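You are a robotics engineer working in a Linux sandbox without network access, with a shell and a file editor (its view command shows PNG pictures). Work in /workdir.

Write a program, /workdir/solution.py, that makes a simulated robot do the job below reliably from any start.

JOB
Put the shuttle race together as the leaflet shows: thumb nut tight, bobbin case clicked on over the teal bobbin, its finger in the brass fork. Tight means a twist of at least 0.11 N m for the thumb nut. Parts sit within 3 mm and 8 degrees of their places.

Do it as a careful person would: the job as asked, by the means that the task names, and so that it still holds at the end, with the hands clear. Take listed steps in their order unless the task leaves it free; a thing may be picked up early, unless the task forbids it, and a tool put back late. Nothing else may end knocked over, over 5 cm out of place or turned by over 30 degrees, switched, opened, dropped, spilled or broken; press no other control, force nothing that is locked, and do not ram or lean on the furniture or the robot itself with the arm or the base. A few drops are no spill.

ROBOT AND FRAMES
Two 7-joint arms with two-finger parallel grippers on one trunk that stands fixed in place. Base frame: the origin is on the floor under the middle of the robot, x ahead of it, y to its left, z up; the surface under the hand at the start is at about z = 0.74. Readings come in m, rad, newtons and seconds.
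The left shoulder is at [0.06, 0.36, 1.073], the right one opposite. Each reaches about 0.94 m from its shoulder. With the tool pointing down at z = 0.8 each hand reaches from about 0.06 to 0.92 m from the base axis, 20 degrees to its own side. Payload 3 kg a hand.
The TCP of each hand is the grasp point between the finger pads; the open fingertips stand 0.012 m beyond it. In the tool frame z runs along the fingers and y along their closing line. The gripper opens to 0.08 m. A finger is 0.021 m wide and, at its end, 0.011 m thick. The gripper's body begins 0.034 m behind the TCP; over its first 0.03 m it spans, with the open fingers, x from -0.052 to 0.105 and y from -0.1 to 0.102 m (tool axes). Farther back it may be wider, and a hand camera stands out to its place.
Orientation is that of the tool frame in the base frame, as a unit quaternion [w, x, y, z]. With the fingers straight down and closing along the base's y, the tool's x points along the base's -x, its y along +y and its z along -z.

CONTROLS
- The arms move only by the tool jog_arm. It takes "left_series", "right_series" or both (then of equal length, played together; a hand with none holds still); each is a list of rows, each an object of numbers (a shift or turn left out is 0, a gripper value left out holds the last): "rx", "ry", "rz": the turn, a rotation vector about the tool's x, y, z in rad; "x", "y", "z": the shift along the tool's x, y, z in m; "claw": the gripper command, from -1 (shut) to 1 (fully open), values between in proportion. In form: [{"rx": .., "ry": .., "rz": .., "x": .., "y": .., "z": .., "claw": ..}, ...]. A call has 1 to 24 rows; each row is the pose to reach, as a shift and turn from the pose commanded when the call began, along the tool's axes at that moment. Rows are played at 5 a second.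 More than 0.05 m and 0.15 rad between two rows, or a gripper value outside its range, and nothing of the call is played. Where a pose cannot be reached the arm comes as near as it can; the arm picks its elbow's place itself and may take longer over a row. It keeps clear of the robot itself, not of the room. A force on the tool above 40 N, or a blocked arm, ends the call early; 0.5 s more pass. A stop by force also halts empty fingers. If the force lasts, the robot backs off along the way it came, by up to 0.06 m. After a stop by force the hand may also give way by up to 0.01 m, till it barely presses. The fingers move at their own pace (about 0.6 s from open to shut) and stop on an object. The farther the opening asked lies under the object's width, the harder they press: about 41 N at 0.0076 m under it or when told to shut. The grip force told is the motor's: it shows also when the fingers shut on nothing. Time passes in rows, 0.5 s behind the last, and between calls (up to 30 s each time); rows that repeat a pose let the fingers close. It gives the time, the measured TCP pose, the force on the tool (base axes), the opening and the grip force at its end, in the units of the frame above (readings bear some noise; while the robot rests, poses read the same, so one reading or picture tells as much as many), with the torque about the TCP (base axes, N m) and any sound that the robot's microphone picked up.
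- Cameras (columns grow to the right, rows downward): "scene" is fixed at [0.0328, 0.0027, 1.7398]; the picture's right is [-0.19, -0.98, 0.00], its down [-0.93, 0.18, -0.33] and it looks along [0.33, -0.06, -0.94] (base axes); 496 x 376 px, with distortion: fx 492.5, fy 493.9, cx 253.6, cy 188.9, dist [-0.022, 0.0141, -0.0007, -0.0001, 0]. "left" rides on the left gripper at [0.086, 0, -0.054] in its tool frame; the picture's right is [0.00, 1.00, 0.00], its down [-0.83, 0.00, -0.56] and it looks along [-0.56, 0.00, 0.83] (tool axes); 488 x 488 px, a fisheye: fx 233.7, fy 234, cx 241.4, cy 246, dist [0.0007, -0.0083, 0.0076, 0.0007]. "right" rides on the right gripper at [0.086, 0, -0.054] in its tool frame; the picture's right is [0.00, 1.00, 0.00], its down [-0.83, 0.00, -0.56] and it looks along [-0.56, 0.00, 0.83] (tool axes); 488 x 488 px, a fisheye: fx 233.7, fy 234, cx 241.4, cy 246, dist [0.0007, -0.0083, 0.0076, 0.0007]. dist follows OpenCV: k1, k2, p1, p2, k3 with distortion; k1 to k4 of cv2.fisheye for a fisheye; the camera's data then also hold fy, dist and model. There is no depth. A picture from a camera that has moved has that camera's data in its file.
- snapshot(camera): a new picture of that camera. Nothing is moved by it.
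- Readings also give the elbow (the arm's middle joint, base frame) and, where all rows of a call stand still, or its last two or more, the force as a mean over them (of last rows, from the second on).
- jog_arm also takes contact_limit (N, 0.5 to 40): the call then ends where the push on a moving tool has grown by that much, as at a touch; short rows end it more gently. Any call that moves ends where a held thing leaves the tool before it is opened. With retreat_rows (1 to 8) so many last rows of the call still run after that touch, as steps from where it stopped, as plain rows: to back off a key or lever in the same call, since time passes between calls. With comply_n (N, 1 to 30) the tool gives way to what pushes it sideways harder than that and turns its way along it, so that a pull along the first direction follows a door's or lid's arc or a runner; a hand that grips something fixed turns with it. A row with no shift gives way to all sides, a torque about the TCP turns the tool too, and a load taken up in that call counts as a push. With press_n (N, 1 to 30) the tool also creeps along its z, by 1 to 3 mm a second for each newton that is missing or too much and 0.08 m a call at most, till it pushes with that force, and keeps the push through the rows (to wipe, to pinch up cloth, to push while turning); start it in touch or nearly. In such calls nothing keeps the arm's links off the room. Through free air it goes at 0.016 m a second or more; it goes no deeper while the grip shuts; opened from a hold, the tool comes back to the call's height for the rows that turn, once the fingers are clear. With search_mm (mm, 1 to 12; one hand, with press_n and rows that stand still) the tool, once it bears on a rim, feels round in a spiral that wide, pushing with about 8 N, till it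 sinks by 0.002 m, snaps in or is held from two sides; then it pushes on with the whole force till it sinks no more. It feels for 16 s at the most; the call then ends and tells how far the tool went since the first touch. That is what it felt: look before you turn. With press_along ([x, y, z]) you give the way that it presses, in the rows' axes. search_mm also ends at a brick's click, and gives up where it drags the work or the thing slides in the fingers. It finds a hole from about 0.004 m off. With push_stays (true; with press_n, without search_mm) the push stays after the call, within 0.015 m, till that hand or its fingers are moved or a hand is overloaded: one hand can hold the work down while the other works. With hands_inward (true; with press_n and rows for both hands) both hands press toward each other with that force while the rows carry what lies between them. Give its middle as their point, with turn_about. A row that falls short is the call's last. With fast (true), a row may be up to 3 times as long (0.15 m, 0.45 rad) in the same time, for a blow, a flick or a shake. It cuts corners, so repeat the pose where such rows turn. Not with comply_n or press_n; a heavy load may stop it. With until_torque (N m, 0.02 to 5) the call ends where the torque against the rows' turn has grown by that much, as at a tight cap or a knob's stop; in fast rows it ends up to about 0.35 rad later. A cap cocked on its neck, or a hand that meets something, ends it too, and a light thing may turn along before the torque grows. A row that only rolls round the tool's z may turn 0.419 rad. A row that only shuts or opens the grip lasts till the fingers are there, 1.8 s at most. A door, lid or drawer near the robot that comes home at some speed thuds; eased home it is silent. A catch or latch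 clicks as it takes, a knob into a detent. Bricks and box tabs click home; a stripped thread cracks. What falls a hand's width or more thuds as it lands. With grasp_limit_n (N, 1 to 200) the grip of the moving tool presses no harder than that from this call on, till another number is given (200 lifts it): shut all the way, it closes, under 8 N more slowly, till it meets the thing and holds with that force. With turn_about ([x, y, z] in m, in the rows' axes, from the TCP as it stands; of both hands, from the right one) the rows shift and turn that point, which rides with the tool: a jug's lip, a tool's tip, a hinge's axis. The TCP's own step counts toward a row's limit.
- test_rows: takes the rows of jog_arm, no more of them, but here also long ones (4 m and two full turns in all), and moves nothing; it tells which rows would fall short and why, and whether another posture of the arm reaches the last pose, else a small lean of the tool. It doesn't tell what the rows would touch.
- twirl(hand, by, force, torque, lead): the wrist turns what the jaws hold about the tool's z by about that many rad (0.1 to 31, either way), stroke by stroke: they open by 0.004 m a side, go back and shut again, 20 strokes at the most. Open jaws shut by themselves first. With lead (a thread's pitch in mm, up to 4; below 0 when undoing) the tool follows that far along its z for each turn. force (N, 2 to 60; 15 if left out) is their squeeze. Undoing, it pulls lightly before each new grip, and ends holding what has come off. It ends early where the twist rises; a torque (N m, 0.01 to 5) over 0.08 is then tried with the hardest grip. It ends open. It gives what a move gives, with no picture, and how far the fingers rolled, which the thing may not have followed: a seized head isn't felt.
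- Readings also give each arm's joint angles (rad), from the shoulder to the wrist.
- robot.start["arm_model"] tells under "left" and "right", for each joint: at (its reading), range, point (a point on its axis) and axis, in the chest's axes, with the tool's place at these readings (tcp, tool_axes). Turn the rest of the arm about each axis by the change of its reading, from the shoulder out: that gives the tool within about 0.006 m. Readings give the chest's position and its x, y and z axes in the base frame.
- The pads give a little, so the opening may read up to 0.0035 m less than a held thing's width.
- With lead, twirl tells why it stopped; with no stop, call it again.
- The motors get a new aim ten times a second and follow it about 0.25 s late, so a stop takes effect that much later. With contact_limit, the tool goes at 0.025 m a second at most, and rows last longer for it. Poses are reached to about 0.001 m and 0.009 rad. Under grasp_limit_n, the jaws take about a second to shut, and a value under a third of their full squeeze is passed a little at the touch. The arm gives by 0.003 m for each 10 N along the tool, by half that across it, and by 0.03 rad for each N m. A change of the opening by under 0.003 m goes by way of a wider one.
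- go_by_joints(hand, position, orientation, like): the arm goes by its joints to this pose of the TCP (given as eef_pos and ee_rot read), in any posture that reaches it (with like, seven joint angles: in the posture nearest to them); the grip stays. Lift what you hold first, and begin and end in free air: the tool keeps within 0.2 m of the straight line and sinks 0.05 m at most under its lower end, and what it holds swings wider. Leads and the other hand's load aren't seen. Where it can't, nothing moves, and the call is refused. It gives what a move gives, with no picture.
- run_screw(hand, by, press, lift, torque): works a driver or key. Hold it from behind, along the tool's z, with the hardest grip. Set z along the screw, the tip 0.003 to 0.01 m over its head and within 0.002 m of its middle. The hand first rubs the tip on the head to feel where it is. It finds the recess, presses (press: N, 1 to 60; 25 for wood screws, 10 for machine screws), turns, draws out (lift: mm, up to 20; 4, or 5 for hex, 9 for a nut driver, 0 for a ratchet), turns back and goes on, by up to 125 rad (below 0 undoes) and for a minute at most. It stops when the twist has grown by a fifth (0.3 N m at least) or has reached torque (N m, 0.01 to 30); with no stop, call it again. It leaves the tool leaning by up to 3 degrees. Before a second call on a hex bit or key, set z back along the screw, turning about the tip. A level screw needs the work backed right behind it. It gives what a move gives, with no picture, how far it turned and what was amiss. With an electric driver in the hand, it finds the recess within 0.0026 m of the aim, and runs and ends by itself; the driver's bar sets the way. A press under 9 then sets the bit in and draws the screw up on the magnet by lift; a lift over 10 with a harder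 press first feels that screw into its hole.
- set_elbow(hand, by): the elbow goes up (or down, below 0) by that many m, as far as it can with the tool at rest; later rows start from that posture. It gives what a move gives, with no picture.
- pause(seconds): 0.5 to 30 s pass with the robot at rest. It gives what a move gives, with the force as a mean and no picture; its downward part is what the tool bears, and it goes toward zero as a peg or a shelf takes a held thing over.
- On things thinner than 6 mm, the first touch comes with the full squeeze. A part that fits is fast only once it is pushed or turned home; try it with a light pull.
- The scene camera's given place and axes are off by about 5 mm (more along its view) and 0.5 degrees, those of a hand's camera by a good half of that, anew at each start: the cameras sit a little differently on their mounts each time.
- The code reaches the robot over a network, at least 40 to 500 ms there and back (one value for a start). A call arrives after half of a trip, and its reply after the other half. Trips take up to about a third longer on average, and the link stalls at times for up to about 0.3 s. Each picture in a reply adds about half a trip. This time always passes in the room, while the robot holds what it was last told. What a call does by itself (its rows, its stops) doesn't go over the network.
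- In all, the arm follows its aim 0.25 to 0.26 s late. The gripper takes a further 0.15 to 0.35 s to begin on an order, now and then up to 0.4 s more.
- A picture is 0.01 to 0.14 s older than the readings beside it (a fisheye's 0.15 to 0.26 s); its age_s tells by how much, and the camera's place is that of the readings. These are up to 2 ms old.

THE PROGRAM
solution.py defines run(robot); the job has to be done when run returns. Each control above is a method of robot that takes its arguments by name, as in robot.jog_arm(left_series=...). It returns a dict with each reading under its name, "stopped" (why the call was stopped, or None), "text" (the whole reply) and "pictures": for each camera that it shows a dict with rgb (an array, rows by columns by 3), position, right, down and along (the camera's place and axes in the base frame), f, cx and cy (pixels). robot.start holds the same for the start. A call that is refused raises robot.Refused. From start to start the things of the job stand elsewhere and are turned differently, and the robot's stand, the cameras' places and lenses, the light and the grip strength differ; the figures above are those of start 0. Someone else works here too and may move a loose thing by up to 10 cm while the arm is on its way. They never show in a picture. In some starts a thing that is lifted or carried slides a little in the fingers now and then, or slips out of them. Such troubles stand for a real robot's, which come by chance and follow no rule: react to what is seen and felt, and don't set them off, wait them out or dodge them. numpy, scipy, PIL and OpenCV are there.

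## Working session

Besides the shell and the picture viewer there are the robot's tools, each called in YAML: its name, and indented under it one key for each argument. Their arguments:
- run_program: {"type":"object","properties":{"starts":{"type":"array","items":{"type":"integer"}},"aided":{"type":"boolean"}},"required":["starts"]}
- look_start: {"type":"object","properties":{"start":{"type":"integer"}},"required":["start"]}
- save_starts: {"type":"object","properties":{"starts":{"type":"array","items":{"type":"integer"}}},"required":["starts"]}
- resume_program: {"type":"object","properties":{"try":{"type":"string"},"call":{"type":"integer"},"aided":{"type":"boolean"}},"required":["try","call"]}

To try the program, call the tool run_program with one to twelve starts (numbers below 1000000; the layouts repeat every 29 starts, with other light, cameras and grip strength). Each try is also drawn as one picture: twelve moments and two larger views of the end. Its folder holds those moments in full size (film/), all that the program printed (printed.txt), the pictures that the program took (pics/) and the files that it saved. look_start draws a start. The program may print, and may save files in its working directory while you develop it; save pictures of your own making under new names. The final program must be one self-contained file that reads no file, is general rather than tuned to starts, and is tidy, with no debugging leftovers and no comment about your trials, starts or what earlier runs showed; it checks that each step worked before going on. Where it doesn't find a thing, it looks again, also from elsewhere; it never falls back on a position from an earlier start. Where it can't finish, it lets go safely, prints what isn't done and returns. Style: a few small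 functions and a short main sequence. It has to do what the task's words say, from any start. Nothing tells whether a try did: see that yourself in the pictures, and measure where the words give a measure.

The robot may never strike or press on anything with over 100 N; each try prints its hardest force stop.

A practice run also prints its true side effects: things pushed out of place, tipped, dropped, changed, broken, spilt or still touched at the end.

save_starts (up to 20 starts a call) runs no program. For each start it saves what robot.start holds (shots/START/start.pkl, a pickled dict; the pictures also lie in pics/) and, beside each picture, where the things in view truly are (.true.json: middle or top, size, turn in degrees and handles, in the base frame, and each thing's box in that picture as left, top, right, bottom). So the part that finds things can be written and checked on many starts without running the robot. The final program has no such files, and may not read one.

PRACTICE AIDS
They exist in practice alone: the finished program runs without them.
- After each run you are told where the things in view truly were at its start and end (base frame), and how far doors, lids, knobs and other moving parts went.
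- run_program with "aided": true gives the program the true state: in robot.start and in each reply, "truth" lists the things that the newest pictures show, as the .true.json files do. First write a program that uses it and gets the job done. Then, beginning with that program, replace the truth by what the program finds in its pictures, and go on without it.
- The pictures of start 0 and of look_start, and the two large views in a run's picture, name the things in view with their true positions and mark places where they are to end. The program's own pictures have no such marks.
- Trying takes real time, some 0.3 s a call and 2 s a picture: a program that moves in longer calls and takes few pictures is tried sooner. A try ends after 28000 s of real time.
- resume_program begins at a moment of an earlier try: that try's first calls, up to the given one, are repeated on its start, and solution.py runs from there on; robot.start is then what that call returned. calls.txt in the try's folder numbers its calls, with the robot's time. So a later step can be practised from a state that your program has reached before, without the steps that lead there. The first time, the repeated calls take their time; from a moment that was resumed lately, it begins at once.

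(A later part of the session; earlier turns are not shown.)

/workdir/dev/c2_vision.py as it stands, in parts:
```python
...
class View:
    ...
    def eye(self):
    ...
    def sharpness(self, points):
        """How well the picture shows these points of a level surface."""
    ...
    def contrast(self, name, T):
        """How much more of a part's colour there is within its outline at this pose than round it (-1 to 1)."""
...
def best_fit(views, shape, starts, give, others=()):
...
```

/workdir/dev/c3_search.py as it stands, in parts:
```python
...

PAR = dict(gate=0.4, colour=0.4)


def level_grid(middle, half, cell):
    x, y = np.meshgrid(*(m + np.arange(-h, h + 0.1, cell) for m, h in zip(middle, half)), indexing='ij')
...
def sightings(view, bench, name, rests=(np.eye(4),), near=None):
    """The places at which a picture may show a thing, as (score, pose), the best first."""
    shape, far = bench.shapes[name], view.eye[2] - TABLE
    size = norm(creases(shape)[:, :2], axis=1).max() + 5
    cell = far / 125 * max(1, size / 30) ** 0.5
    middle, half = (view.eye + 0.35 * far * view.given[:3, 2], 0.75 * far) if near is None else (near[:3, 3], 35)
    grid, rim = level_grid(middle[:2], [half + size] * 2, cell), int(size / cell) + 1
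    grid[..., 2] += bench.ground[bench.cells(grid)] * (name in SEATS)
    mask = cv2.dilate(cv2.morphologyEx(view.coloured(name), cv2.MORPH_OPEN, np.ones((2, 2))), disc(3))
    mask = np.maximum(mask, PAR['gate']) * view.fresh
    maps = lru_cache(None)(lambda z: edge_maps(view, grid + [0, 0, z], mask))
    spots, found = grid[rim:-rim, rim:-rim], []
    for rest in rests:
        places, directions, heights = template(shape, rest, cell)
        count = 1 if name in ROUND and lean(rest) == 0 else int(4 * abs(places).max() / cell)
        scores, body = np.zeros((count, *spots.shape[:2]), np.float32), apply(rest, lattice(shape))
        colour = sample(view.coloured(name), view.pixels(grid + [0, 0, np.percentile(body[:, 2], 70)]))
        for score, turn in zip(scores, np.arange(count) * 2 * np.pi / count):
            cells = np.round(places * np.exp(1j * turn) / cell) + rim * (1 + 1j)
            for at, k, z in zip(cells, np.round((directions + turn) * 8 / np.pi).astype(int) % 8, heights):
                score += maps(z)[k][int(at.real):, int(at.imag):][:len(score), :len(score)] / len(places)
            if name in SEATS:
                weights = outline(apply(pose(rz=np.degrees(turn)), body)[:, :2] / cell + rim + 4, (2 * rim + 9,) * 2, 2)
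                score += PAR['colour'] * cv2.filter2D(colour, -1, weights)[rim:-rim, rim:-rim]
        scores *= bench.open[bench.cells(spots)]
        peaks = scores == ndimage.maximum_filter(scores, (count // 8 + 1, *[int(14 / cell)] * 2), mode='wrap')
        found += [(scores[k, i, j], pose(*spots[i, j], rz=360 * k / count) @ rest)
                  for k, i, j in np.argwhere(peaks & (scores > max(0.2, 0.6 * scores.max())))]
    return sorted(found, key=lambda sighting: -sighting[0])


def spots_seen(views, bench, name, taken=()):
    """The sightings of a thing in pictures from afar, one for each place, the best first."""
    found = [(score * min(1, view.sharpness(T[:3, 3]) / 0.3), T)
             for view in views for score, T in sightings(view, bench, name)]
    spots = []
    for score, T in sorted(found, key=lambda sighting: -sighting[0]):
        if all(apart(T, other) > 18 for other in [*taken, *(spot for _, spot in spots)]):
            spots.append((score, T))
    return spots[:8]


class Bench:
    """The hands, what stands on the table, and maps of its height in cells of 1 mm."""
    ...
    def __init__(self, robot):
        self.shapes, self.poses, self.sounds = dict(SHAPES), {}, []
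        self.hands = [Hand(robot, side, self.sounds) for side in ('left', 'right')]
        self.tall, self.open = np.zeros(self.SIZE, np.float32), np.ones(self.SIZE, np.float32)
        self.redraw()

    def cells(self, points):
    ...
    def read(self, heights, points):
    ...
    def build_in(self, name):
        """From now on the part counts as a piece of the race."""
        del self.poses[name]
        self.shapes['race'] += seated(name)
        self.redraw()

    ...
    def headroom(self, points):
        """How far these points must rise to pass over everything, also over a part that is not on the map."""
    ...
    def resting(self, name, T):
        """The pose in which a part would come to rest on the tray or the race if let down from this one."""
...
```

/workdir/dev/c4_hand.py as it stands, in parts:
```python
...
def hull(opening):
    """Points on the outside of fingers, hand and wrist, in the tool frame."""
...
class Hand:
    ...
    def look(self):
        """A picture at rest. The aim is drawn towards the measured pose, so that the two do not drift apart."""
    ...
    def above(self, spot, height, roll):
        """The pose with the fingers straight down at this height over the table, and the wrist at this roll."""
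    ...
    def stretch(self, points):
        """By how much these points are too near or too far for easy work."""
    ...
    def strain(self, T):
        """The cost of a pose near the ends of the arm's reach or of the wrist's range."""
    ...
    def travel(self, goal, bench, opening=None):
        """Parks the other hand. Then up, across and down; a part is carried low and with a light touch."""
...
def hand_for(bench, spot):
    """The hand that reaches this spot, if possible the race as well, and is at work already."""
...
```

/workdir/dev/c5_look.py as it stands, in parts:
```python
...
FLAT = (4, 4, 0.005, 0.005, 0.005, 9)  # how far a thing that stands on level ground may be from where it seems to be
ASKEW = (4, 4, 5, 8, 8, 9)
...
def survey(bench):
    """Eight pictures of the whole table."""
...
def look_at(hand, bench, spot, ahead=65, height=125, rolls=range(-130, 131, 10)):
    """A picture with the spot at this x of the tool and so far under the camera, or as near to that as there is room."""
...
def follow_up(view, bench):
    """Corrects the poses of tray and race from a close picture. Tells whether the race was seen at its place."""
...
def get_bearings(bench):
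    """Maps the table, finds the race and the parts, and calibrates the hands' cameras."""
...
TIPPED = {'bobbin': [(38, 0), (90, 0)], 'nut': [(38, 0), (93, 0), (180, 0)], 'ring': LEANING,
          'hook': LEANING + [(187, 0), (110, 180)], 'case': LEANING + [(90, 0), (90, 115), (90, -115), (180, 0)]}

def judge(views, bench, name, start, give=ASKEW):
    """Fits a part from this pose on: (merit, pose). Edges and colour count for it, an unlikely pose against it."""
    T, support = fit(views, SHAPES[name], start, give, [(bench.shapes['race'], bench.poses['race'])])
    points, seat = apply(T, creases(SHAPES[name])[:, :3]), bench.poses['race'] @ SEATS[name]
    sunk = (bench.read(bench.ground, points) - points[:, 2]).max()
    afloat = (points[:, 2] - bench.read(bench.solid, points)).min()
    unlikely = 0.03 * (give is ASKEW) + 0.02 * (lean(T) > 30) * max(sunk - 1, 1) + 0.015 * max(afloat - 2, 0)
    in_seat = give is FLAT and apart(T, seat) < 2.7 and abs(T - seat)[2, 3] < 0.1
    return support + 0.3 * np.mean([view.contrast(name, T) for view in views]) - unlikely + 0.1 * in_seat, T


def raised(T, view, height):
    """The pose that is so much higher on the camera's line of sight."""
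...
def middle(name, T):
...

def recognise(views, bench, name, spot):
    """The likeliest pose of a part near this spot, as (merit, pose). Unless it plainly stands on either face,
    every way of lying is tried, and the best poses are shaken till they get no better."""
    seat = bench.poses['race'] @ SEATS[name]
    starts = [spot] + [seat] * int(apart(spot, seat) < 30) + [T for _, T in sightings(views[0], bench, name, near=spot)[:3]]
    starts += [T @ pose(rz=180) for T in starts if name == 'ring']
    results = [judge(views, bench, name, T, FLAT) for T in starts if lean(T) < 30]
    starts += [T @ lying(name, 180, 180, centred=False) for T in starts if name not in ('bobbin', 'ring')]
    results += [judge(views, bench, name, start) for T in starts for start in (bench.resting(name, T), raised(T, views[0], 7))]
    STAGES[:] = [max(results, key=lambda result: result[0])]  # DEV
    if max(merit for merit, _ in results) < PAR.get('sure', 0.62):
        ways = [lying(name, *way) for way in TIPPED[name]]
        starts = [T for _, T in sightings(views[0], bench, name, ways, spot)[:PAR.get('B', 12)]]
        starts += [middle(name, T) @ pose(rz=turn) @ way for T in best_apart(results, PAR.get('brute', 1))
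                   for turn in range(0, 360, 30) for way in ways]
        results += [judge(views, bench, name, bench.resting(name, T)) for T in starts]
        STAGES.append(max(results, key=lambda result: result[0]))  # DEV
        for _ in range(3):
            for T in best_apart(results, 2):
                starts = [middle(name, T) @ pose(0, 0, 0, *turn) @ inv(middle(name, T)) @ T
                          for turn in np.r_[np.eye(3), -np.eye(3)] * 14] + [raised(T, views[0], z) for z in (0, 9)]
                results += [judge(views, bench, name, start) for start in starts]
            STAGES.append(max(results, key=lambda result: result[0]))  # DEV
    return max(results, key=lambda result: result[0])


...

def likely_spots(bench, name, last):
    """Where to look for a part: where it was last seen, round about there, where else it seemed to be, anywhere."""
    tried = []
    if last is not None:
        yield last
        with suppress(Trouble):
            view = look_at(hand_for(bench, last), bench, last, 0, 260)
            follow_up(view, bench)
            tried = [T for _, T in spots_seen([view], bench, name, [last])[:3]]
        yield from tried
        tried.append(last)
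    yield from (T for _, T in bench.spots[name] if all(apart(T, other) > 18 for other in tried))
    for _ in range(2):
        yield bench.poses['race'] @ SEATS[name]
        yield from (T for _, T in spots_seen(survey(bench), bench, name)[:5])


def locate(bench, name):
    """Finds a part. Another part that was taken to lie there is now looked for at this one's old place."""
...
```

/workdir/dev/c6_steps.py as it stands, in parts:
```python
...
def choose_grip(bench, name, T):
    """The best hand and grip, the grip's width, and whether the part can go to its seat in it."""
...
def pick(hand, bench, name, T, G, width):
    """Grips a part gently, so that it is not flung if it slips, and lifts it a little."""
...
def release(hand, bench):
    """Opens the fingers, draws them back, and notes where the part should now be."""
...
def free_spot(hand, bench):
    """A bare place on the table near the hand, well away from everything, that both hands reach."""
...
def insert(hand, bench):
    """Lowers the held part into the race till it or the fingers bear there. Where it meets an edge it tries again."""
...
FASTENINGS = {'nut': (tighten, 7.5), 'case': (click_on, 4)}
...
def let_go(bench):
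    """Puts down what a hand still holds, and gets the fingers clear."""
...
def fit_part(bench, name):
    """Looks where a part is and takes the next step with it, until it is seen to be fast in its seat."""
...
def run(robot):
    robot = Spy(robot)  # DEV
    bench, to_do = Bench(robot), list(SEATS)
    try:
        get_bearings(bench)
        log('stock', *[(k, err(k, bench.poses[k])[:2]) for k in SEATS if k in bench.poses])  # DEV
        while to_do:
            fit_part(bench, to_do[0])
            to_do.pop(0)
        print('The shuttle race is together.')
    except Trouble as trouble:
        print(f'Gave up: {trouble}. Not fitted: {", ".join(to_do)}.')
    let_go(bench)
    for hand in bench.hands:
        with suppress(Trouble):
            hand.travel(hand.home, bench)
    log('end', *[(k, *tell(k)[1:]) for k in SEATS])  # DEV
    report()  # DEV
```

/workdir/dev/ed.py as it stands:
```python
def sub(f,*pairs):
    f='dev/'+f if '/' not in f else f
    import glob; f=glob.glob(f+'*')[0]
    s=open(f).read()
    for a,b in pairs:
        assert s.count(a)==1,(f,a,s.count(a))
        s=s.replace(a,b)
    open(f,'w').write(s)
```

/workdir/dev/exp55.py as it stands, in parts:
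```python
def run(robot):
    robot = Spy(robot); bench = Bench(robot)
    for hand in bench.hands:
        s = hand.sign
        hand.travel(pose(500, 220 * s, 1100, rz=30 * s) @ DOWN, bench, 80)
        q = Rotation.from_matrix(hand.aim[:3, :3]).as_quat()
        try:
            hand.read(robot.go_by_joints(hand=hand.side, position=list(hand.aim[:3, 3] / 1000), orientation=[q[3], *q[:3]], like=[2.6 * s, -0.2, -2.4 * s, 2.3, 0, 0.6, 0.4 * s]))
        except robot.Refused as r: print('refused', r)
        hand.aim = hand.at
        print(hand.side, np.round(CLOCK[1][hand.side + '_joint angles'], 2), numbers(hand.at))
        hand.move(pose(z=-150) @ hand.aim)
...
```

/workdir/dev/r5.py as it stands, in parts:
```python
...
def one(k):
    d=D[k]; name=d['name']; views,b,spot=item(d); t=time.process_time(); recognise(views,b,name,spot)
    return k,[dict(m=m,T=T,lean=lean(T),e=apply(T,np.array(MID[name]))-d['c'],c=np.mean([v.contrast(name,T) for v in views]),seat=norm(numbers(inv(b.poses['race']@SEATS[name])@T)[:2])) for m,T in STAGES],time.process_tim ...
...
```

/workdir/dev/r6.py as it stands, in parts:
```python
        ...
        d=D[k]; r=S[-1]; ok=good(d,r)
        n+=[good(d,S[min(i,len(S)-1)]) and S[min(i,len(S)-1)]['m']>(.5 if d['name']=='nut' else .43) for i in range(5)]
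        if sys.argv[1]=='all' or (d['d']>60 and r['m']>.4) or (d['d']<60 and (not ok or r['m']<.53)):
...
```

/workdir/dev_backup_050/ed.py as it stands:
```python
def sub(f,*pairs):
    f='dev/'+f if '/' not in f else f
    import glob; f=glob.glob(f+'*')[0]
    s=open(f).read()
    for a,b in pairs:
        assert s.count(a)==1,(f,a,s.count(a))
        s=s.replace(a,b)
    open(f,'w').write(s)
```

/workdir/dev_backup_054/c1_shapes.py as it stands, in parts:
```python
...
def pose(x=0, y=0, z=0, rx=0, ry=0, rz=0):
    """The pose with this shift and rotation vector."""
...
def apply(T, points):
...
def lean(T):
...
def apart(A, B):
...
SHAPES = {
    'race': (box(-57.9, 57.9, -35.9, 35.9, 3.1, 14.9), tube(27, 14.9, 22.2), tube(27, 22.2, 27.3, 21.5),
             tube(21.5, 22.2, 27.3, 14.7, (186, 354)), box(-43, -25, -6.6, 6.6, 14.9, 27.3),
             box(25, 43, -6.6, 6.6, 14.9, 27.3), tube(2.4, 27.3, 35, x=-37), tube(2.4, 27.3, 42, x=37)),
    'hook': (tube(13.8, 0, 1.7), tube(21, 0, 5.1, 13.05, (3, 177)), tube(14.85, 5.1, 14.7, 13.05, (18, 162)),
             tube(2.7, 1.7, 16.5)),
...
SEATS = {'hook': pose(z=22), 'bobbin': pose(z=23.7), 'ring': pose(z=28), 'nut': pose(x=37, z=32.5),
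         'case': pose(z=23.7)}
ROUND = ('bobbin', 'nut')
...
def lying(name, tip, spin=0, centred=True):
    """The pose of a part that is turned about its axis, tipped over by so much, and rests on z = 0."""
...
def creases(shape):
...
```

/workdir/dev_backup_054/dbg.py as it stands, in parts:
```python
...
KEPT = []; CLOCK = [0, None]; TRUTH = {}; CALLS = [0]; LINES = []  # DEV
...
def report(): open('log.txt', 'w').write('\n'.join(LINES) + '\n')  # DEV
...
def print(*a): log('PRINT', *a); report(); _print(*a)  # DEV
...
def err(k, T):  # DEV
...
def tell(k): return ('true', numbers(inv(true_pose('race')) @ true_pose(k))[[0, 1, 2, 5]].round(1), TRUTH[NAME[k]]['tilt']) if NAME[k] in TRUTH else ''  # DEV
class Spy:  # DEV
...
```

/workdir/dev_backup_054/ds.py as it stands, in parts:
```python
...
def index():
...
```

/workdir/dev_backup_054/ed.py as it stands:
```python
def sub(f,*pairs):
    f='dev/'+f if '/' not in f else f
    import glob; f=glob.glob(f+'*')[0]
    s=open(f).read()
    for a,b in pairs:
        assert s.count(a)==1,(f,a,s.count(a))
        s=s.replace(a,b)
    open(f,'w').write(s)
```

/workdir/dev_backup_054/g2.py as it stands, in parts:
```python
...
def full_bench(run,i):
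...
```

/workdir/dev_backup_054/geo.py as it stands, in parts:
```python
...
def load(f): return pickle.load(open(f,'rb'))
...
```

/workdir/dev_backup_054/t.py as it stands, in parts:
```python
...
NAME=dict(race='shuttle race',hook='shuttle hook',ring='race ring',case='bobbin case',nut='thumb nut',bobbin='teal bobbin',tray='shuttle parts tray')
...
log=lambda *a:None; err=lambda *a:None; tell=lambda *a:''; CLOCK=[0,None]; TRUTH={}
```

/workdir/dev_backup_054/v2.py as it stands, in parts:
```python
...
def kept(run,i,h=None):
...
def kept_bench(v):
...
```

View /workdir/view/a.png

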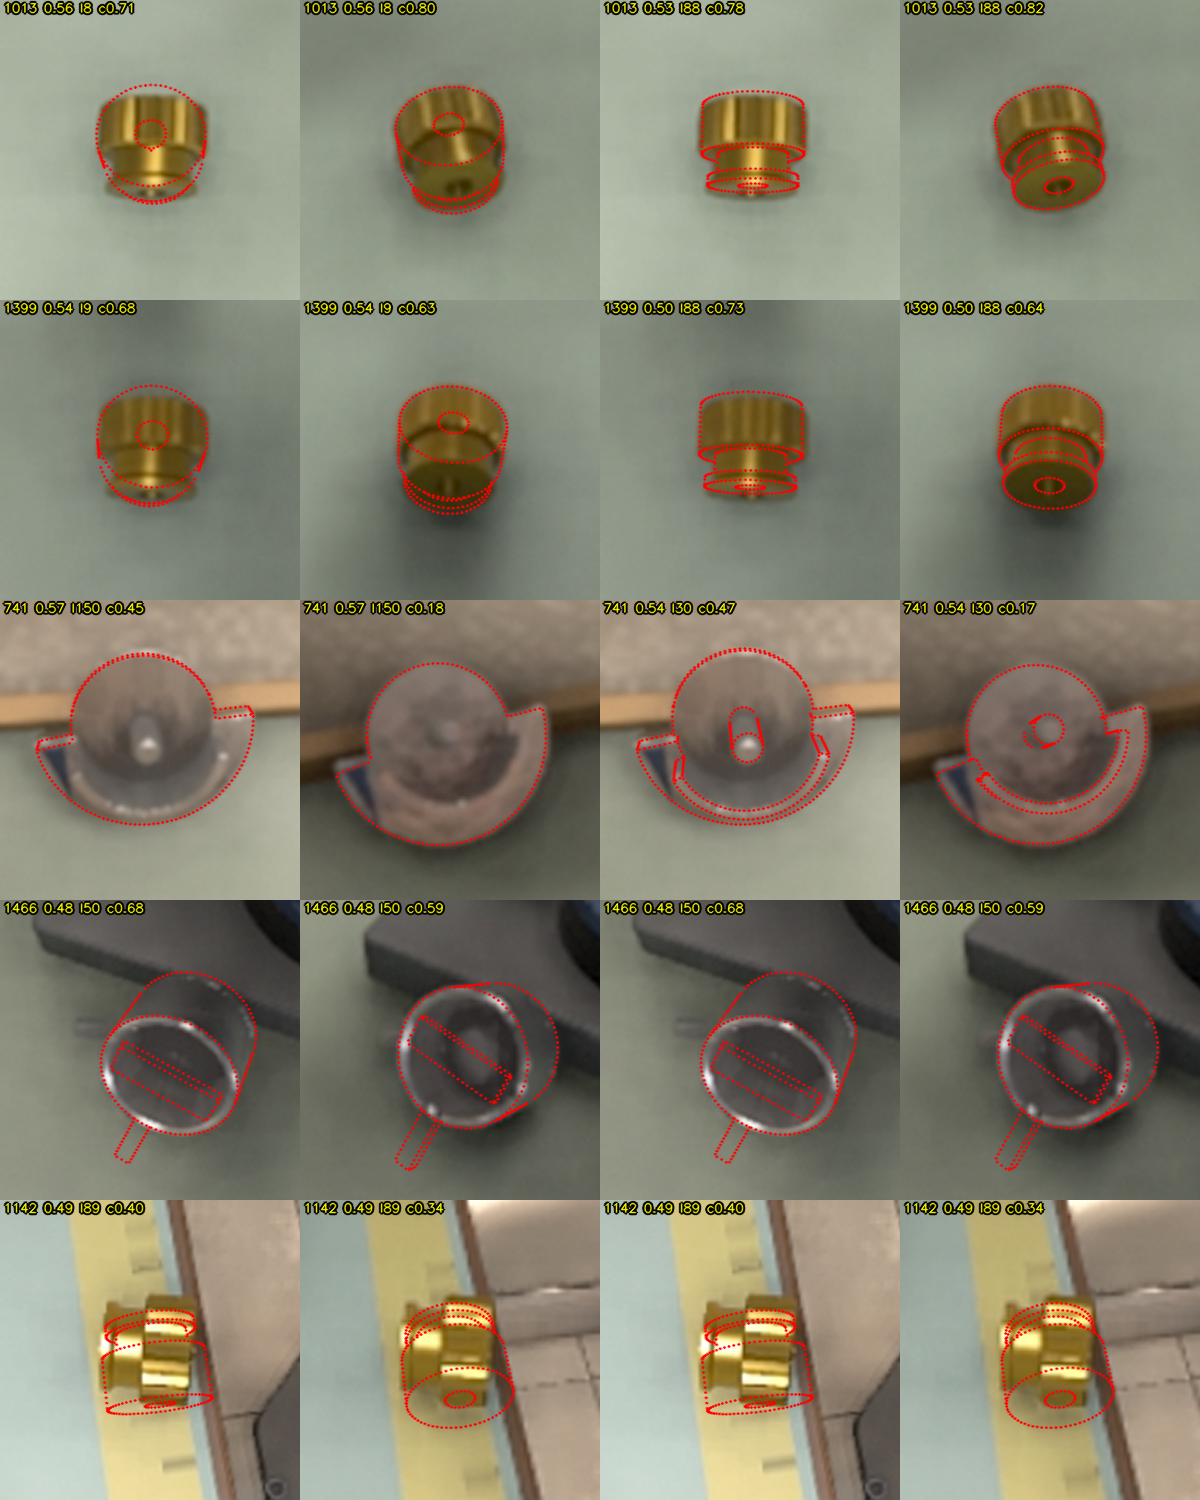

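```bash
cd /workdir; python3 dev/r6.py some n1; cat > /tmp/e.py <<'E'
import sys,re; sys.path.insert(0,'dev')
from ed import sub
sub('c5',("""    unlikely = 0.03 * (give is ASKEW) + 0.02 * (lean(T) > 30) * max(sunk - 1, 1) + 0.015 * max(afloat - 2, 0)
    in_seat = give is FLAT and apart(T, seat) < 2.7 and abs(T - seat)[2, 3] < 0.1
    return support + 0.3 * np.mean([view.contrast(name, T) for view in views]) - unlikely + 0.1 * in_seat, T
""","""    unlikely = 0.03 * (give is ASKEW) + 0.03 * (lean(T) > 30) * max(sunk - 1.5, 0.5) + 0.015 * max(afloat - 2, 0)
    in_seat = give is FLAT and apart(T, seat) < 2.7 and abs(T - seat)[2, 3] < 0.1
    few_edges = name == 'nut' and abs(lean(T) - 90) < 12
    colour = np.mean([view.contrast(name, T) for view in views])
    return support + 0.3 * colour - unlikely + 0.1 * in_seat + 0.08 * few_edges, T
"""),
("""def best_apart(""","""def shaken(name, T, view):
    \"\"\"Poses round about this one, and those that are easily taken for it.\"\"\"
    about = middle(name, T)
    turns = [*np.eye(3) * 14, *np.eye(3) * -14, (0, 0, 90), (0, 0, 180), (0, 0, -90)]
    spins = [] if name in ROUND else range(45, 360, 45)
    return ([about @ pose(0, 0, 0, *turn) @ inv(about) @ T for turn in turns] + [T @ pose(rz=spin) for spin in spins]
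            + [T, raised(T, view, 9)])


def best_apart("""),
("""            for T in best_apart(results, 2):
                starts = [middle(name, T) @ pose(0, 0, 0, *turn) @ inv(middle(name, T)) @ T
                          for turn in np.r_[np.eye(3), -np.eye(3)] * 14] + [raised(T, views[0], z) for z in (0, 9)]
                results += [judge(views, bench, name, start) for start in starts]
""","""            results += [judge(views, bench, name, start) for T in best_apart(results, 2) for start in shaken(name, T, views[0])]
"""),
("(90, -115), (180, 0)]}","(90, -115), (135, 90), (135, -90)]}"),
("(0.5 if name == 'nut' else 0.43)","(0.56 if name == 'nut' else 0.43)"))
sub('r6',("(.5 if","(.56 if")) if 0 else None
E
python3 /tmp/e.py; sed -i 's/(.5 if d/(.56 if d/' dev/r6.py; python3 - <<'E'
import pickle,sys
sys.path.insert(0,'dev')
D=pickle.load(open('dev/ds.pkl','rb')); h=pickle.load(open('/tmp/hard.ks','rb'))
bad=[53,1184,1189,1194,1249,1364,1366,1433,1434,1464,1465,1466,741,796,1223,1225,1254,1256,1013,1142,1399,1237,1235,1351,1024,1031,1301,1303,1398,1151,1159,1331,104,1174,1177]
pickle.dump(bad,open('/tmp/bad.ks','wb'))
E
time python3 dev/r5.py b2 bad; python3 dev/r6.py all b2
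```

```text
 534 47_5    48 bobbin t  0 r528 d464 | 0.34* 0.39* 0.40* 0.40* 0.40* l10 e467.0,3.8 c0.61 seat195 4s
 627 47_9    25 bobbin t  0 r121 d 62 | 0.02* 0.22* 0.30* 0.40* 0.43* l71 e5.7,4.7 c0.55 seat124 4s
 656 49_5    34 bobbin t  0 r491 d466 | 0.40* 0.41* 0.41* 0.41* 0.41* l8 e466.3,3.1 c0.54 seat143 4s
 876 52_24   33 bobbin t  0 r123 d191 | 0.45* 0.51* 0.51* 0.51* 0.51* l22 e192.2,7.0 c0.61 seat290 4s
 932 52_66   25 bobbin t  0 r179 d 62 | 0.44* 0.44* 0.44* 0.44* 0.44* l0 e62.1,-0.3 c0.46 seat122 4s
 992 53_118  29 bobbin t  0 r206 d266 | 0.36* 0.40* 0.43* 0.45* 0.45* l24 e264.2,3.9 c0.43 seat351 4s
1071 53_121  25 bobbin t  0 r491 d464 | 0.43* 0.46* 0.46* 0.46* 0.46* l7 e466.3,4.2 c0.66 seat143 5s
1080 53_121  52 bobbin t  0 r491 d465 | 0.39* 0.41* 0.43* 0.43* 0.43* l24 e466.9,8.1 c0.78 seat144 5s
1086 53_121  72 bobbin t  0 r491 d464 | 0.42* 0.44* 0.44* 0.44* 0.44* l8 e466.0,4.8 c0.67 seat144 5s
 496 47_15   21 hook   t  0 r217 d195 | 0.37* 0.37* 0.40* 0.41* 0.43* l23 e193.5,-7.7 c0.48 seat364 10s
 195 44_28  149 nut    t  0 r462 d647 | 0.35* 0.42* 0.43* 0.44* 0.44* l87 e648.9,743.5 c0.25 seat328 6s
 212 44_28  199 nut    t  0 r462 d623 | 0.34* 0.37* 0.41* 0.44* 0.44* l86 e619.3,741.1 c0.27 seat218 6s
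 240 44_28  281 nut    t  0 r462 d638 | 0.40* 0.43* 0.45* 0.45* 0.45* l19 e617.7,743.3 c0.22 seat220 6s
 242 44_28  285 nut    t  0 r462 d622 | 0.37* 0.43* 0.44* 0.44* 0.44* l87 e619.3,740.2 c0.27 seat219 6s
 269 44_28  363 nut    t  0 r462 d623 | 0.37* 0.37* 0.43* 0.44* 0.44* l87 e619.2,741.7 c0.26 seat218 6s
 272 44_28  369 nut    t  0 r462 d646 | 0.33* 0.41* 0.41* 0.41* 0.41* l88 e649.7,742.5 c0.26 seat329 6s
1119 53_122  59 nut    t 90 r 76 d503 | 0.34* 0.40* 0.43* 0.43* 0.43* l73 e502.6,-0.3 c0.20 seat485 6s
n1 51 [0 0 0 0 0]
done
1351 54_20   49 bobbin t 90 r 73 d  2 | 0.29* 0.48  0.49  0.50  0.50  l92 e0.5,-1.4 c0.44 seat73 5s
  53 43_93   54 case   t 90 r142 d  5 | 0.33* 0.53* 0.54* 0.54* 0.54* l88 e6.0,8.3 c0.58 seat141 16s
 104 44_14   74 case   t 90 r128 d  7 | 0.31* 0.55  0.55  0.55  0.55  l95 e0.3,-0.4 c0.65 seat125 16s
1174 53_124  61 case   t 27 r  2 d  3 | 0.32* 0.32* 0.48  0.60  0.62  l27 e0.4,0.9 c0.38 seat1 17s
1177 53_124  68 case   t 27 r  2 d  4 | 0.33* 0.33* 0.45  0.52  0.62  l27 e0.6,1.1 c0.36 seat1 17s
1184 53_124  90 case   t 27 r  2 d  6 | 0.40* 0.40* 0.61* 0.67  0.67  l28 e0.2,0.7 c0.43 seat1 17s
1189 53_124 100 case   t 27 r  2 d  3 | 0.34* 0.34* 0.60  0.65  0.65  l28 e0.3,0.8 c0.42 seat1 17s
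1194 53_124 118 case   t 27 r  2 d 31 | 0.37* 0.37* 0.63* 0.71  0.71  l28 e0.3,0.9 c0.46 seat0 17s
1249 54_1   116 case   t 90 r122 d 11 | 0.35* 0.53  0.53  0.53  0.53  l89 e1.4,-0.4 c0.55 seat114 13s
1364 54_20   90 case   t 90 r 77 d  5 | 0.31* 0.31* 0.31* 0.31* 0.31* l0 e50.1,-1.0 c0.61 seat61 15s
1366 54_20   94 case   t 90 r 77 d  7 | 0.29* 0.45* 0.45* 0.51  0.51  l90 e0.5,-0.6 c0.50 seat77 15s
1433 54_5   112 case   t 90 r122 d  4 | 0.32* 0.57  0.57  0.57  0.57  l89 e0.2,-0.2 c0.47 seat131 13s
1434 54_5   114 case   t 90 r122 d  6 | 0.30* 0.57  0.57  0.57  0.57  l90 e0.1,-0.1 c0.46 seat131 13s
1464 54_9   118 case   t131 r 57 d  4 | 0.27* 0.59* 0.67  0.67  0.67  l130 e0.5,-0.3 c0.60 seat61 16s
1465 54_9   120 case   t131 r 57 d  1 | 0.36* 0.39* 0.39* 0.39* 0.39* l83 e8.1,2.8 c0.55 seat66 15s
1466 54_9   122 case   t131 r 57 d  6 | 0.40* 0.47* 0.64  0.69  0.69  l130 e0.5,-0.2 c0.65 seat60 16s
 741 51_17   28 hook   t 31 r392 d  8 | 0.44  0.52* 0.54* 0.54* 0.54* l150 e5.9,-11.0 c0.31 seat391 12s
 796 51_8    22 hook   t 40 r 79 d 17 | 0.30* 0.40* 0.52  0.52  0.52  l43 e0.5,-0.3 c0.55 seat71 13s
1223 54_1    39 hook   t 32 r 71 d  6 | 0.29  0.41  0.48  0.48  0.48  l32 e0.3,0.4 c0.30 seat68 13s
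1225 54_1    43 hook   t 32 r 71 d  5 | 0.28* 0.42  0.44  0.46  0.50  l32 e0.3,0.6 c0.32 seat67 13s
1254 54_13   23 hook   t 25 r 41 d  6 | 0.24* 0.38* 0.52  0.54  0.54  l25 e0.7,-0.2 c0.43 seat35 13s
1256 54_13   27 hook   t 25 r 41 d  8 | 0.26* 0.36* 0.54  0.55  0.55  l25 e0.4,-0.8 c0.42 seat36 13s
1013 53_119  52 nut    t 90 r130 d  7 | 0.56* 0.61  0.72  0.73  0.73  l90 e0.4,-0.1 c0.77 seat139 6s
1024 53_119  83 nut    t 90 r130 d  2 | 0.43* 0.64  0.64  0.66  0.66  l95 e0.4,0.2 c0.80 seat139 6s
1031 53_119 105 nut    t 90 r130 d  4 | 0.42* 0.61  0.63  0.63  0.63  l96 e0.8,-1.2 c0.83 seat140 6s
1142 53_123  55 nut    t 90 r321 d  3 | 0.47* 0.57  0.57  0.58  0.58  l89 e2.7,-1.3 c0.37 seat356 6s
1151 53_123  82 nut    t 90 r321 d  1 | 0.46* 0.56  0.63  0.63  0.63  l92 e0.3,0.2 c0.75 seat351 7s
1159 53_123 106 nut    t 90 r321 d  3 | 0.46* 0.57  0.63  0.65  0.65  l93 e0.3,0.1 c0.75 seat351 6s
1301 54_17   91 nut    t 90 r104 d 12 | 0.55* 0.68  0.75  0.75  0.75  l89 e0.4,1.3 c0.74 seat110 7s
1303 54_17   95 nut    t 90 r104 d  4 | 0.55* 0.65  0.73  0.74  0.74  l89 e0.4,0.4 c0.78 seat111 6s
1331 54_2   111 nut    t 90 r 51 d  6 | 0.53* 0.63  0.64  0.64  0.64  l90 e0.6,0.2 c0.82 seat41 6s
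1398 54_24  123 nut    t 90 r180 d  5 | 0.49* 0.60  0.68  0.68  0.68  l89 e0.2,0.1 c0.71 seat225 6s
1399 54_24  125 nut    t 90 r180 d 11 | 0.51* 0.59  0.70  0.71  0.71  l88 e0.6,0.6 c0.66 seat225 6s
1235 54_1    78 ring   t  1 r 47 d 12 | 0.26* 0.47  0.78  0.79  0.79  l1 e0.3,0.2 c0.81 seat47 19s
1237 54_1    82 ring   t  1 r 47 d  5 | 0.33  0.48  0.56  0.74  0.77  l1 e0.5,0.1 c0.80 seat47 19s
b2 35 [ 1 17 28 31 31]
real	3m54.390s
user	7m31.032s
sys	0m1.083s
```

```bash
cd /workdir; cat dev/r2.py; ls /tmp/*.log
```

```text
# far search: rank of the true part in the survey
from ds import *
from g2 import full_bench
import t,collections
from multiprocessing import Pool
cv2.setNumThreads(1)
runs=[f.split('/')[1] for f in sorted(glob.glob('runs/05[1-3]*/log.txt'))]
SET=[dict(gate=0,colour=0),dict(gate=0,colour=.3),dict(gate=.4,colour=.3),dict(gate=0,colour=.6)]
def one(run):
    v,b,vs=full_bench(run,17); tr=load(f'runs/{run}/v008.pkl')['truth']; out=[]
    for par in SET:
        PAR.update(par); row=[]
        race=true_pose(tr,'race'); on_race=[race@pose(x,y) for x in range(-50,51,20) for y in range(-30,31,20)]
        for name in SEATS:
            if NAME[name] not in tr: row.append((9,0,0)); continue
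            S=spots_seen(vs,b,name,on_race); T=true_pose(tr,name)
            r=[k for k,(s,P) in enumerate(S) if apart(P,T)<12]
            others=[true_pose(tr,n) for n in SEATS if NAME[n] in tr]
            junk=max([s for s,P in S if all(apart(P,O)>25 for O in others)],default=0)
            row.append((r[0],S[r[0]][0],junk) if r else (8,0,junk))
        out.append(row)
    return out
if __name__=='__main__':
    R=np.array(Pool(2).map(one,runs)); pickle.dump((runs,R),open('dev/r2.pkl','wb'))
    for k,par in enumerate(SET):
        print(par)
        for j,name in enumerate(SEATS):
            a=R[:,k,j]; a=a[a[:,0]<9]; print('  ',name,'ranks',dict(sorted(collections.Counter(a[:,0].astype(int).tolist()).items())),'margin to junk',np.sort(a[:,1]-a[:,2])[[0,1,2,len(a)//2]])
/tmp/n1.log
/tmp/r3.log
```

```bash
cd /workdir; cat > dev/r8.py <<'E'
# far search for tipped parts: rank in single high pictures
from ds import *
from g2 import full_bench
import t,collections
from multiprocessing import Pool
cv2.setNumThreads(1)
runs=[f.split('/')[1] for f in sorted(glob.glob('runs/05[1-4]*/log.txt'))]
WAYS={'bobbin':[(90,0)],'nut':[(93,0),(180,0)],'ring':[],'hook':[(187,0),(120,180)],'case':[(90,115),(90,-115),(180,0)]}
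def one(run):
    out=[]; seen=collections.Counter(); b0=None
    for f in sorted(glob.glob(f'runs/{run}/v*.pkl'))[17:]:
        p=load(f); i=int(f[-7:-4])
        if p['at'][2,3]<890: continue
        for name in SEATS:
            tr=p['truth'].get(NAME[name])
            if not tr or not 24<tr['tilt']<(156 if name=='bobbin' else 181) or name in p['poses']: continue
            v=kept(run,i); c=np.array(tr['centre'])*1000; sh=v.sharpness(c)
            key=(name,tuple(np.round(c/20)),p['at'][2,3]>1000)
            if sh<0.25 or seen[key]>=2: continue
            seen[key]+=1
            if b0 is None: b0=full_bench(run,17)[1]
            b=kept_bench(v); b.open,b.tall=b0.open,b0.tall; follow_up(v,b); row=[]
            for ways in [np.eye(4)],[np.eye(4)]+[lying(name,*w) for w in WAYS[name]]:
                t0=time.process_time(); S=[]
                for s,T in sightings(v,b,name,ways):
                    if all(apart(T,o)>18 for _,o in S): S.append((s,T))
                r=[k for k,(s,P) in enumerate(S) if norm(P[:2,3]-c[:2])<20]
                row.append(f"rank {r[0] if r else 99:2} {S[r[0]][0] if r else 0:.2f} top {S[0][0] if S else 0:.2f} {time.process_time()-t0:.1f}s")
            out.append(f"{name:6} {run} {i:3} t{tr['tilt']:3} sharp {sh:.2f} open {b.open[b.cells(c)]} | "+' | '.join(row))
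    return out
if __name__=='__main__':
    print('\n'.join(sorted(sum(Pool(2).map(one,runs,1),[]))))
E
time python3 dev/r8.py
```

```text
bobbin 054_start13  43 t 90 sharp 1.21 open 1.0 | rank  0 0.60 top 0.60 0.1s | rank  0 1.01 top 1.01 0.1s
bobbin 054_start13  50 t 90 sharp 0.53 open 1.0 | rank  3 0.33 top 0.43 0.1s | rank  0 0.84 top 0.84 0.1s
bobbin 054_start5  50 t 90 sharp 1.29 open 1.0 | rank  1 0.57 top 0.92 0.1s | rank  0 1.00 top 1.00 0.2s
bobbin 054_start5  57 t 90 sharp 1.41 open 1.0 | rank  1 0.60 top 0.88 0.1s | rank  0 1.02 top 1.02 0.2s
case   053_start116  68 t180 sharp 1.16 open 1.0 | rank  0 0.83 top 0.83 0.2s | rank  0 1.00 top 1.00 0.7s
case   053_start124  62 t 27 sharp 1.35 open 1.0 | rank  0 0.52 top 0.52 0.2s | rank  2 0.55 top 0.59 0.7s
case   053_start124  81 t 27 sharp 0.32 open 1.0 | rank  3 0.44 top 0.66 0.2s | rank  5 0.48 top 0.77 0.5s
case   053_start124  82 t 27 sharp 0.94 open 1.0 | rank  3 0.46 top 0.55 0.2s | rank  6 0.51 top 0.64 0.5s
hook   051_start8  23 t 40 sharp 1.16 open 1.0 | rank  1 0.49 top 0.58 0.3s | rank  1 0.50 top 0.58 0.7s
hook   051_start8  35 t 40 sharp 0.79 open 1.0 | rank  0 0.60 top 0.60 0.4s | rank  0 0.60 top 0.60 1.1s
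hook   051_start8  39 t 40 sharp 0.75 open 1.0 | rank  1 0.46 top 0.56 0.2s | rank  0 0.58 top 0.58 0.5s
hook   051_start8  43 t 40 sharp 0.63 open 1.0 | rank  0 0.67 top 0.67 0.2s | rank  1 0.68 top 0.69 0.4s
hook   054_start1  48 t 32 sharp 0.46 open 1.0 | rank  5 0.44 top 0.50 0.3s | rank 10 0.41 top 0.71 0.7s
hook   054_start1  76 t 32 sharp 1.11 open 1.0 | rank 99 0.00 top 0.50 0.3s | rank 99 0.00 top 0.76 0.7s
hook   054_start13  32 t 25 sharp 0.60 open 1.0 | rank  0 0.52 top 0.52 0.3s | rank  1 0.65 top 0.67 0.7s
hook   054_start13  43 t 25 sharp 1.37 open 1.0 | rank  0 0.54 top 0.54 0.3s | rank  0 0.58 top 0.58 0.7s
hook   054_start13  86 t 30 sharp 0.57 open 1.0 | rank  1 0.61 top 0.62 0.3s | rank  0 0.84 top 0.84 0.7s
hook   054_start13 100 t 30 sharp 0.59 open 1.0 | rank  0 0.55 top 0.55 0.3s | rank  0 0.64 top 0.64 0.7s
hook   054_start5  32 t122 sharp 1.34 open 1.0 | rank 99 0.00 top 0.58 0.3s | rank 99 0.00 top 0.65 0.6s
hook   054_start5  39 t122 sharp 0.69 open 1.0 | rank 99 0.00 top 0.55 0.3s | rank 99 0.00 top 0.69 0.7s
nut    053_start119  53 t 90 sharp 1.10 open 1.0 | rank  0 0.74 top 0.74 0.1s | rank  0 0.89 top 0.89 0.2s
nut    053_start119  74 t 90 sharp 0.31 open 1.0 | rank  0 0.80 top 0.80 0.1s | rank  0 0.80 top 0.80 0.2s
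nut    053_start119  75 t 90 sharp 0.81 open 1.0 | rank  2 0.39 top 0.50 0.1s | rank  9 0.48 top 0.66 0.2s
nut    053_start122  53 t 90 sharp 1.21 open 1.0 | rank  0 0.77 top 0.77 0.1s | rank  0 0.88 top 0.88 0.3s
nut    053_start123  56 t 90 sharp 0.91 open 1.0 | rank  0 0.66 top 0.66 0.1s | rank  0 0.82 top 0.82 0.2s
nut    053_start123  75 t 90 sharp 0.69 open 1.0 | rank  0 0.66 top 0.66 0.1s | rank  0 0.84 top 0.84 0.3s
nut    054_start1 106 t 90 sharp 0.82 open 1.0 | rank  0 0.84 top 0.84 0.1s | rank  0 0.93 top 0.93 0.3s
nut    054_start13  93 t 90 sharp 1.22 open 1.0 | rank  0 0.63 top 0.63 0.1s | rank  0 0.76 top 0.76 0.3s
nut    054_start2 118 t 90 sharp 0.48 open 1.0 | rank  0 0.81 top 0.81 0.1s | rank  0 0.89 top 0.89 0.2s
nut    054_start2 133 t 90 sharp 1.13 open 1.0 | rank  0 0.48 top 0.48 0.1s | rank  0 0.60 top 0.60 0.2s
nut    054_start20  88 t 90 sharp 1.13 open 1.0 | rank  0 0.79 top 0.79 0.1s | rank  0 0.89 top 0.89 0.3s
nut    054_start24 130 t 90 sharp 0.73 open 1.0 | rank  0 0.80 top 0.80 0.1s | rank  0 0.89 top 0.89 0.2s
ring   054_start1 106 t 29 sharp 1.24 open 1.0 | rank  0 0.58 top 0.58 0.3s | rank  0 0.58 top 0.58 0.2s
real	0m23.934s
user	0m41.571s
sys	0m1.684s
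```

```bash
cd /workdir; cat > /tmp/e.py <<'E'
import sys,re; sys.path.insert(0,'dev')
from ed import sub
s=open('dev/c5_look.py').read()
a=s.index('def recognise('); b=s.index('def likely_spots(')
new='''def standing(views, bench, name, spot):
    """Fits of a part that stands near this spot on either face: level, resting on something, or higher up."""
    seat = bench.poses['race'] @ SEATS[name]
    starts = [spot] + [seat] * int(apart(spot, seat) < 30) + [T for _, T in sightings(views[0], bench, name, near=spot)[:3]]
    starts += [T @ pose(rz=180) for T in starts if name == 'ring']
    results = [judge(views, bench, name, T, FLAT) for T in starts if lean(T) < 30]
    starts += [T @ lying(name, 180, 180, centred=False) for T in starts if name not in ('bobbin', 'ring')]
    return results + [judge(views, bench, name, start) for T in starts
                      for start in (bench.resting(name, T), raised(T, views[0], 7))]


def recognise(views, bench, name, spot):
    """The likeliest pose of a part near this spot, as (merit, pose). Unless it plainly stands there, every way of
    lying is tried and the best fits are shaken. It has no merit where another part fits better."""
    results = standing(views, bench, name, spot)
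    STAGES[:] = [best(results)]  # DEV
    if best(results)[0] > PLAIN:
        return best(results)
    ways, place = [lying(name, *way) for way in TIPPED[name]], middle(name, best(results)[1])
    starts = [T for _, T in sightings(views[0], bench, name, ways, spot)[:12]]
    starts += [place @ pose(rz=turn) @ way for turn in range(0, 360, 30) for way in ways]
    results += [judge(views, bench, name, bench.resting(name, T)) for T in starts]
    STAGES.append(best(results))  # DEV
    for _ in range(3):
        results += [judge(views, bench, name, start) for T in best_apart(results, 2) for start in shaken(name, T, views[0])]
        STAGES.append(best(results))  # DEV
    merit, T = best(results)
    for other in bench.to_fit[1:] if merit < PLAIN else ():
        rival, where = best(standing(views, bench, other, spot))
        if rival > max(merit, 0.5) and apart(middle(other, where), middle(name, T)) < 12:
            STAGES.append((-rival, T))  # DEV
            return 0, T
    return merit, T


STAGES = []  # DEV
def inspect(bench, name, spot, again=True):
    """The pose of a part near this spot, from a picture from above and one from aside; None if it is not there."""
    hand, views = hand_for(bench, spot), []
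    for ahead in 65, 10:
        views.append(look_at(hand, bench, spot, ahead))
        follow_up(views[-1], bench)
    merit, T = recognise(views, bench, name, spot)
    log('inspect', hand.side, name, [(round(s, 2), round(lean(R))) for s, R in STAGES], err(name, T))  # DEV
    if again and 0.33 < merit < PLAIN and apart(T, spot) > 15:
        return inspect(bench, name, T, again=False)
    if merit < (0.56 if name == 'nut' else 0.44):
        return None
    if name in ROUND or lean(T) > 30:
        return T
    return best_fit(views, SHAPES[name], [T @ pose(rz=turn) for turn in (-7, 0, 7)], ASKEW if lean(T) > 0.1 else FLAT,
                    [(bench.shapes['race'], bench.poses['race'])])[0]


'''
open('dev/c5_look.py','w').write(s[:a]+new+s[b:])
sub('c5',("def judge(","""PLAIN = 0.62    # the merit of a fit that leaves no doubt


def best(results):
    return max(results, key=lambda result: result[0])


def judge("""),
("spots_seen([view], bench, name, [last])[:3]","spots_seen([view], bench, name, [last], rests)[:3]"),
("spots_seen(survey(bench), bench, name)[:5]","spots_seen(survey(bench), bench, name, (), rests)[:5]"),
("    tried = []\n","    tried, rests = [], [np.eye(4)] + [lying(name, 90)] * (name in ROUND)\n"))
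sub('c3',("def spots_seen(views, bench, name, taken=()):","def spots_seen(views, bench, name, taken=(), rests=(np.eye(4),)):"),
("sightings(view, bench, name)]","sightings(view, bench, name, rests)]"),
("PAR = dict(gate=0.4, colour=0.4)\n\n\n",""),("PAR['gate']","0.4"),("PAR['colour']","0.4"),
("self.shapes, self.poses, self.sounds = dict(SHAPES), {}, []","self.shapes, self.poses, self.sounds, self.to_fit = dict(SHAPES), {}, [], list(SEATS)"),
("        del self.poses[name]\n","        del self.poses[name]\n        self.to_fit.remove(name)\n"))
sub('c6',("    bench, to_do = Bench(robot), list(SEATS)\n","    bench = Bench(robot)\n"),
("""        while to_do:
            fit_part(bench, to_do[0])
            to_do.pop(0)
""","""        for name in SEATS:
            fit_part(bench, name)
"""),("join(to_do)","join(bench.to_fit)"))
E
python3 /tmp/e.py; sed -i "s/    PAR.update.*//; s/t=time.process_time(); recognise/b.to_fit=list(SEATS)[list(SEATS).index(name):]; t=time.process_time(); recognise/" dev/r5.py; sed -i 's/else .43/else .44/' dev/r6.py; head -8 dev/c3_search.py; (python3 dev/r5.py n2 neg > /tmp/n2.log 2>&1; python3 dev/r5.py r2 rest >/tmp/r2.log 2>&1; python3 dev/r5.py h2 hard >/tmp/h2.log 2>&1 ) & sleep 280; cat /tmp/n2.log; python3 dev/r6.py some n2
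```

```text
# ---------------------------------------------------------------- finding things

def level_grid(middle, half, cell):
    x, y = np.meshgrid(*(m + np.arange(-h, h + 0.1, cell) for m, h in zip(middle, half)), indexing='ij')
    return np.stack([x, y, 0 * x + TABLE], -1)

done
 627 47_9    25 bobbin t  0 r121 d 62 | 0.02* 0.22* 0.30* 0.40* 0.47* l59 e2.5,3.0 c0.65 seat120 7s
 932 52_66   25 bobbin t  0 r179 d 62 | 0.44* 0.44* 0.44* 0.44* 0.44* l0 e62.1,-0.3 c0.46 seat122 8s
 183 44_28  109 nut    t  0 r462 d615 | 0.37* 0.45* 0.50* 0.52* 0.52* l97 e619.4,741.3 c0.26 seat218 7s
 195 44_28  149 nut    t  0 r462 d647 | 0.35* 0.50* 0.51* 0.52* 0.52* l87 e648.9,743.5 c0.25 seat328 7s
 197 44_28  153 nut    t  0 r462 d610 | 0.29* 0.33* 0.36* 0.40* 0.40* l88 e609.6,743.3 c0.24 seat266 8s
 211 44_28  189 nut    t  0 r462 d647 | 0.36* 0.45* 0.51* 0.52* 0.52* l92 e628.9,743.1 c0.37 seat294 8s
 212 44_28  199 nut    t  0 r462 d623 | 0.34* 0.46* 0.49* 0.52* 0.52* l86 e619.3,741.1 c0.27 seat218 7s
 225 44_28  233 nut    t  0 r462 d618 | 0.35* 0.45* 0.52* 0.52* 0.52* l96 e619.2,741.3 c0.28 seat217 7s
 240 44_28  281 nut    t  0 r462 d638 | 0.40* 0.43* 0.45* 0.45* 0.45* l19 e617.7,743.3 c0.22 seat220 6s
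 242 44_28  285 nut    t  0 r462 d622 | 0.37* 0.51* 0.52* 0.52* 0.52* l87 e619.3,740.2 c0.27 seat219 7s
 269 44_28  363 nut    t  0 r462 d623 | 0.37* 0.45* 0.52* 0.52* 0.52* l87 e619.2,741.7 c0.26 seat218 7s
 272 44_28  369 nut    t  0 r462 d646 | 0.33* 0.49* 0.50* 0.50* 0.50* l88 e649.7,742.5 c0.26 seat329 7s
 276 44_28  385 nut    t  0 r462 d612 | 0.22* 0.35* 0.38* 0.40* 0.42* l94 e613.7,744.2 c0.27 seat275 7s
 284 44_28  412 nut    t  0 r462 d617 | 0.32* 0.41* 0.44* 0.48* 0.48* l96 e617.7,740.0 c0.28 seat220 7s
 302 44_28  464 nut    t  0 r462 d621 | 0.35* 0.37* 0.50* 0.50* 0.50* l88 e617.9,741.4 c0.26 seat221 7s
1018 53_119  63 nut    t 90 r130 d241 | 0.28* 0.47* 0.48* 0.48* 0.48* l101 e230.6,-0.9 c0.25 seat367 7s
1026 53_119  87 nut    t 90 r130 d225 | 0.32* 0.39* 0.40* 0.40* 0.41* l84 e227.0,-2.6 c0.27 seat360 7s
1119 53_122  59 nut    t 90 r 76 d503 | 0.34* 0.41* 0.46* 0.47* 0.47* l91 e512.1,0.9 c0.34 seat480 7s
1120 53_122  61 nut    t 90 r 76 d419 | 0.32* 0.37* 0.41* 0.41* 0.43* l96 e392.9,-0.9 c0.28 seat370 7s
n2 51 [0 0 0 0 0]
```

```bash
cd /workdir; sed -i "s/else 0.44):/else 0.45):/" dev/c5_look.py; sed -i 's/else .44/else .45/' dev/r6.py; for i in $(seq 1 57); do grep -q done /tmp/r2.log && break; sleep 10; done; cat /tmp/r2.log
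```

```text
(no output)
```

```bash
cd /workdir; cat > dev/exp56.py <<'E'
RNG = np.random.default_rng(0)
def drop(bench, name):
    T = locate(bench, name)
    if T is None or lean(T) > 30: return False
    hand, G, width, fits = choose_grip(bench, name, T)
    pick(hand, bench, name, T, G, width)
    kind = RNG.choice(['table', 'edge', 'top', 'tray'], p=[.35, .25, .25, .15])
    a = RNG.uniform(0, 360)
    spot = dict(table=free_spot(hand, bench), edge=bench.poses['race'] @ pose(RNG.uniform(-60, 60), RNG.choice([-1, 1]) * RNG.uniform(30, 46)),
                top=bench.poses['race'] @ pose(rz=a) @ pose(RNG.uniform(3, 25)), tray=bench.poses['tray'] @ pose(*RNG.choice([(44, 70), (90, 0), (0, 110), (0, 0)])))[kind]
    if hand.stretch(spot[:3, 3]) > 10: spot, kind = free_spot(hand, bench), 'table'
    tilt = RNG.choice([-28, 0, 40, 52]) if kind in ('top', 'edge') else RNG.choice([45, 52])
    if name == 'ring': tilt = tilt / 2
    goals = [hand.above(spot, 30, roll) @ pose(ry=tilt) for roll in range(-100, 101, 20)]
    body = np.vstack([hull(hand.width + 8), apply(hand.hold, creases(SHAPES[name])[::8, :3])])
    goals = [pose(z=bench.headroom(apply(g, body))) @ g for g in goals]
    goal = min(goals, key=lambda g: g[2, 3] + hand.strain(g) + RNG.uniform(0, 5))
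    hand.travel(goal, bench)
    release(hand, bench)
    hand.robot.pause(seconds=2)
    hand.look()
    log('DROP', name, kind, tilt, tell(name))
    return TRUTH[NAME[name]]['tilt'] % 180 < 10
FASTENINGS['nut'] = (None, 7.5)
def run(robot):
    global RNG
    RNG = np.random.default_rng(int(abs(robot.start['left_eef_pos'][0] * 1e4)) + int(np.array(robot.start['pictures']['left']['rgb']).sum()))
    robot = Spy(robot); bench = Bench(robot)
    get_bearings(bench)
    for name in SEATS:
        for _ in range(2 if name != 'ring' else 1):
            try:
                if not drop(bench, name): break
            except Trouble as t:
                log('PRINT', t); let_go(bench)
        n = len(KEPT)
        try:
            fit_part(bench, name); ok = True
        except Trouble as t:
            ok = False; let_go(bench)
        log('RESULT', name, ok, len(KEPT) - n, tell(name))
        if not ok and name != 'nut': break
        if not ok: bench.to_fit.remove(name)
    report()
E
for i in $(seq 1 57); do grep -q done /tmp/r2.log && break; sleep 10; done; cat /tmp/r2.log; python3 dev/r6.py some r2 | grep -v " nut .* d[ 0-9][0-9][0-9][0-9]* |.*\* l"
```

```text
done
r2 278 [177 177 177 177 177]
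```

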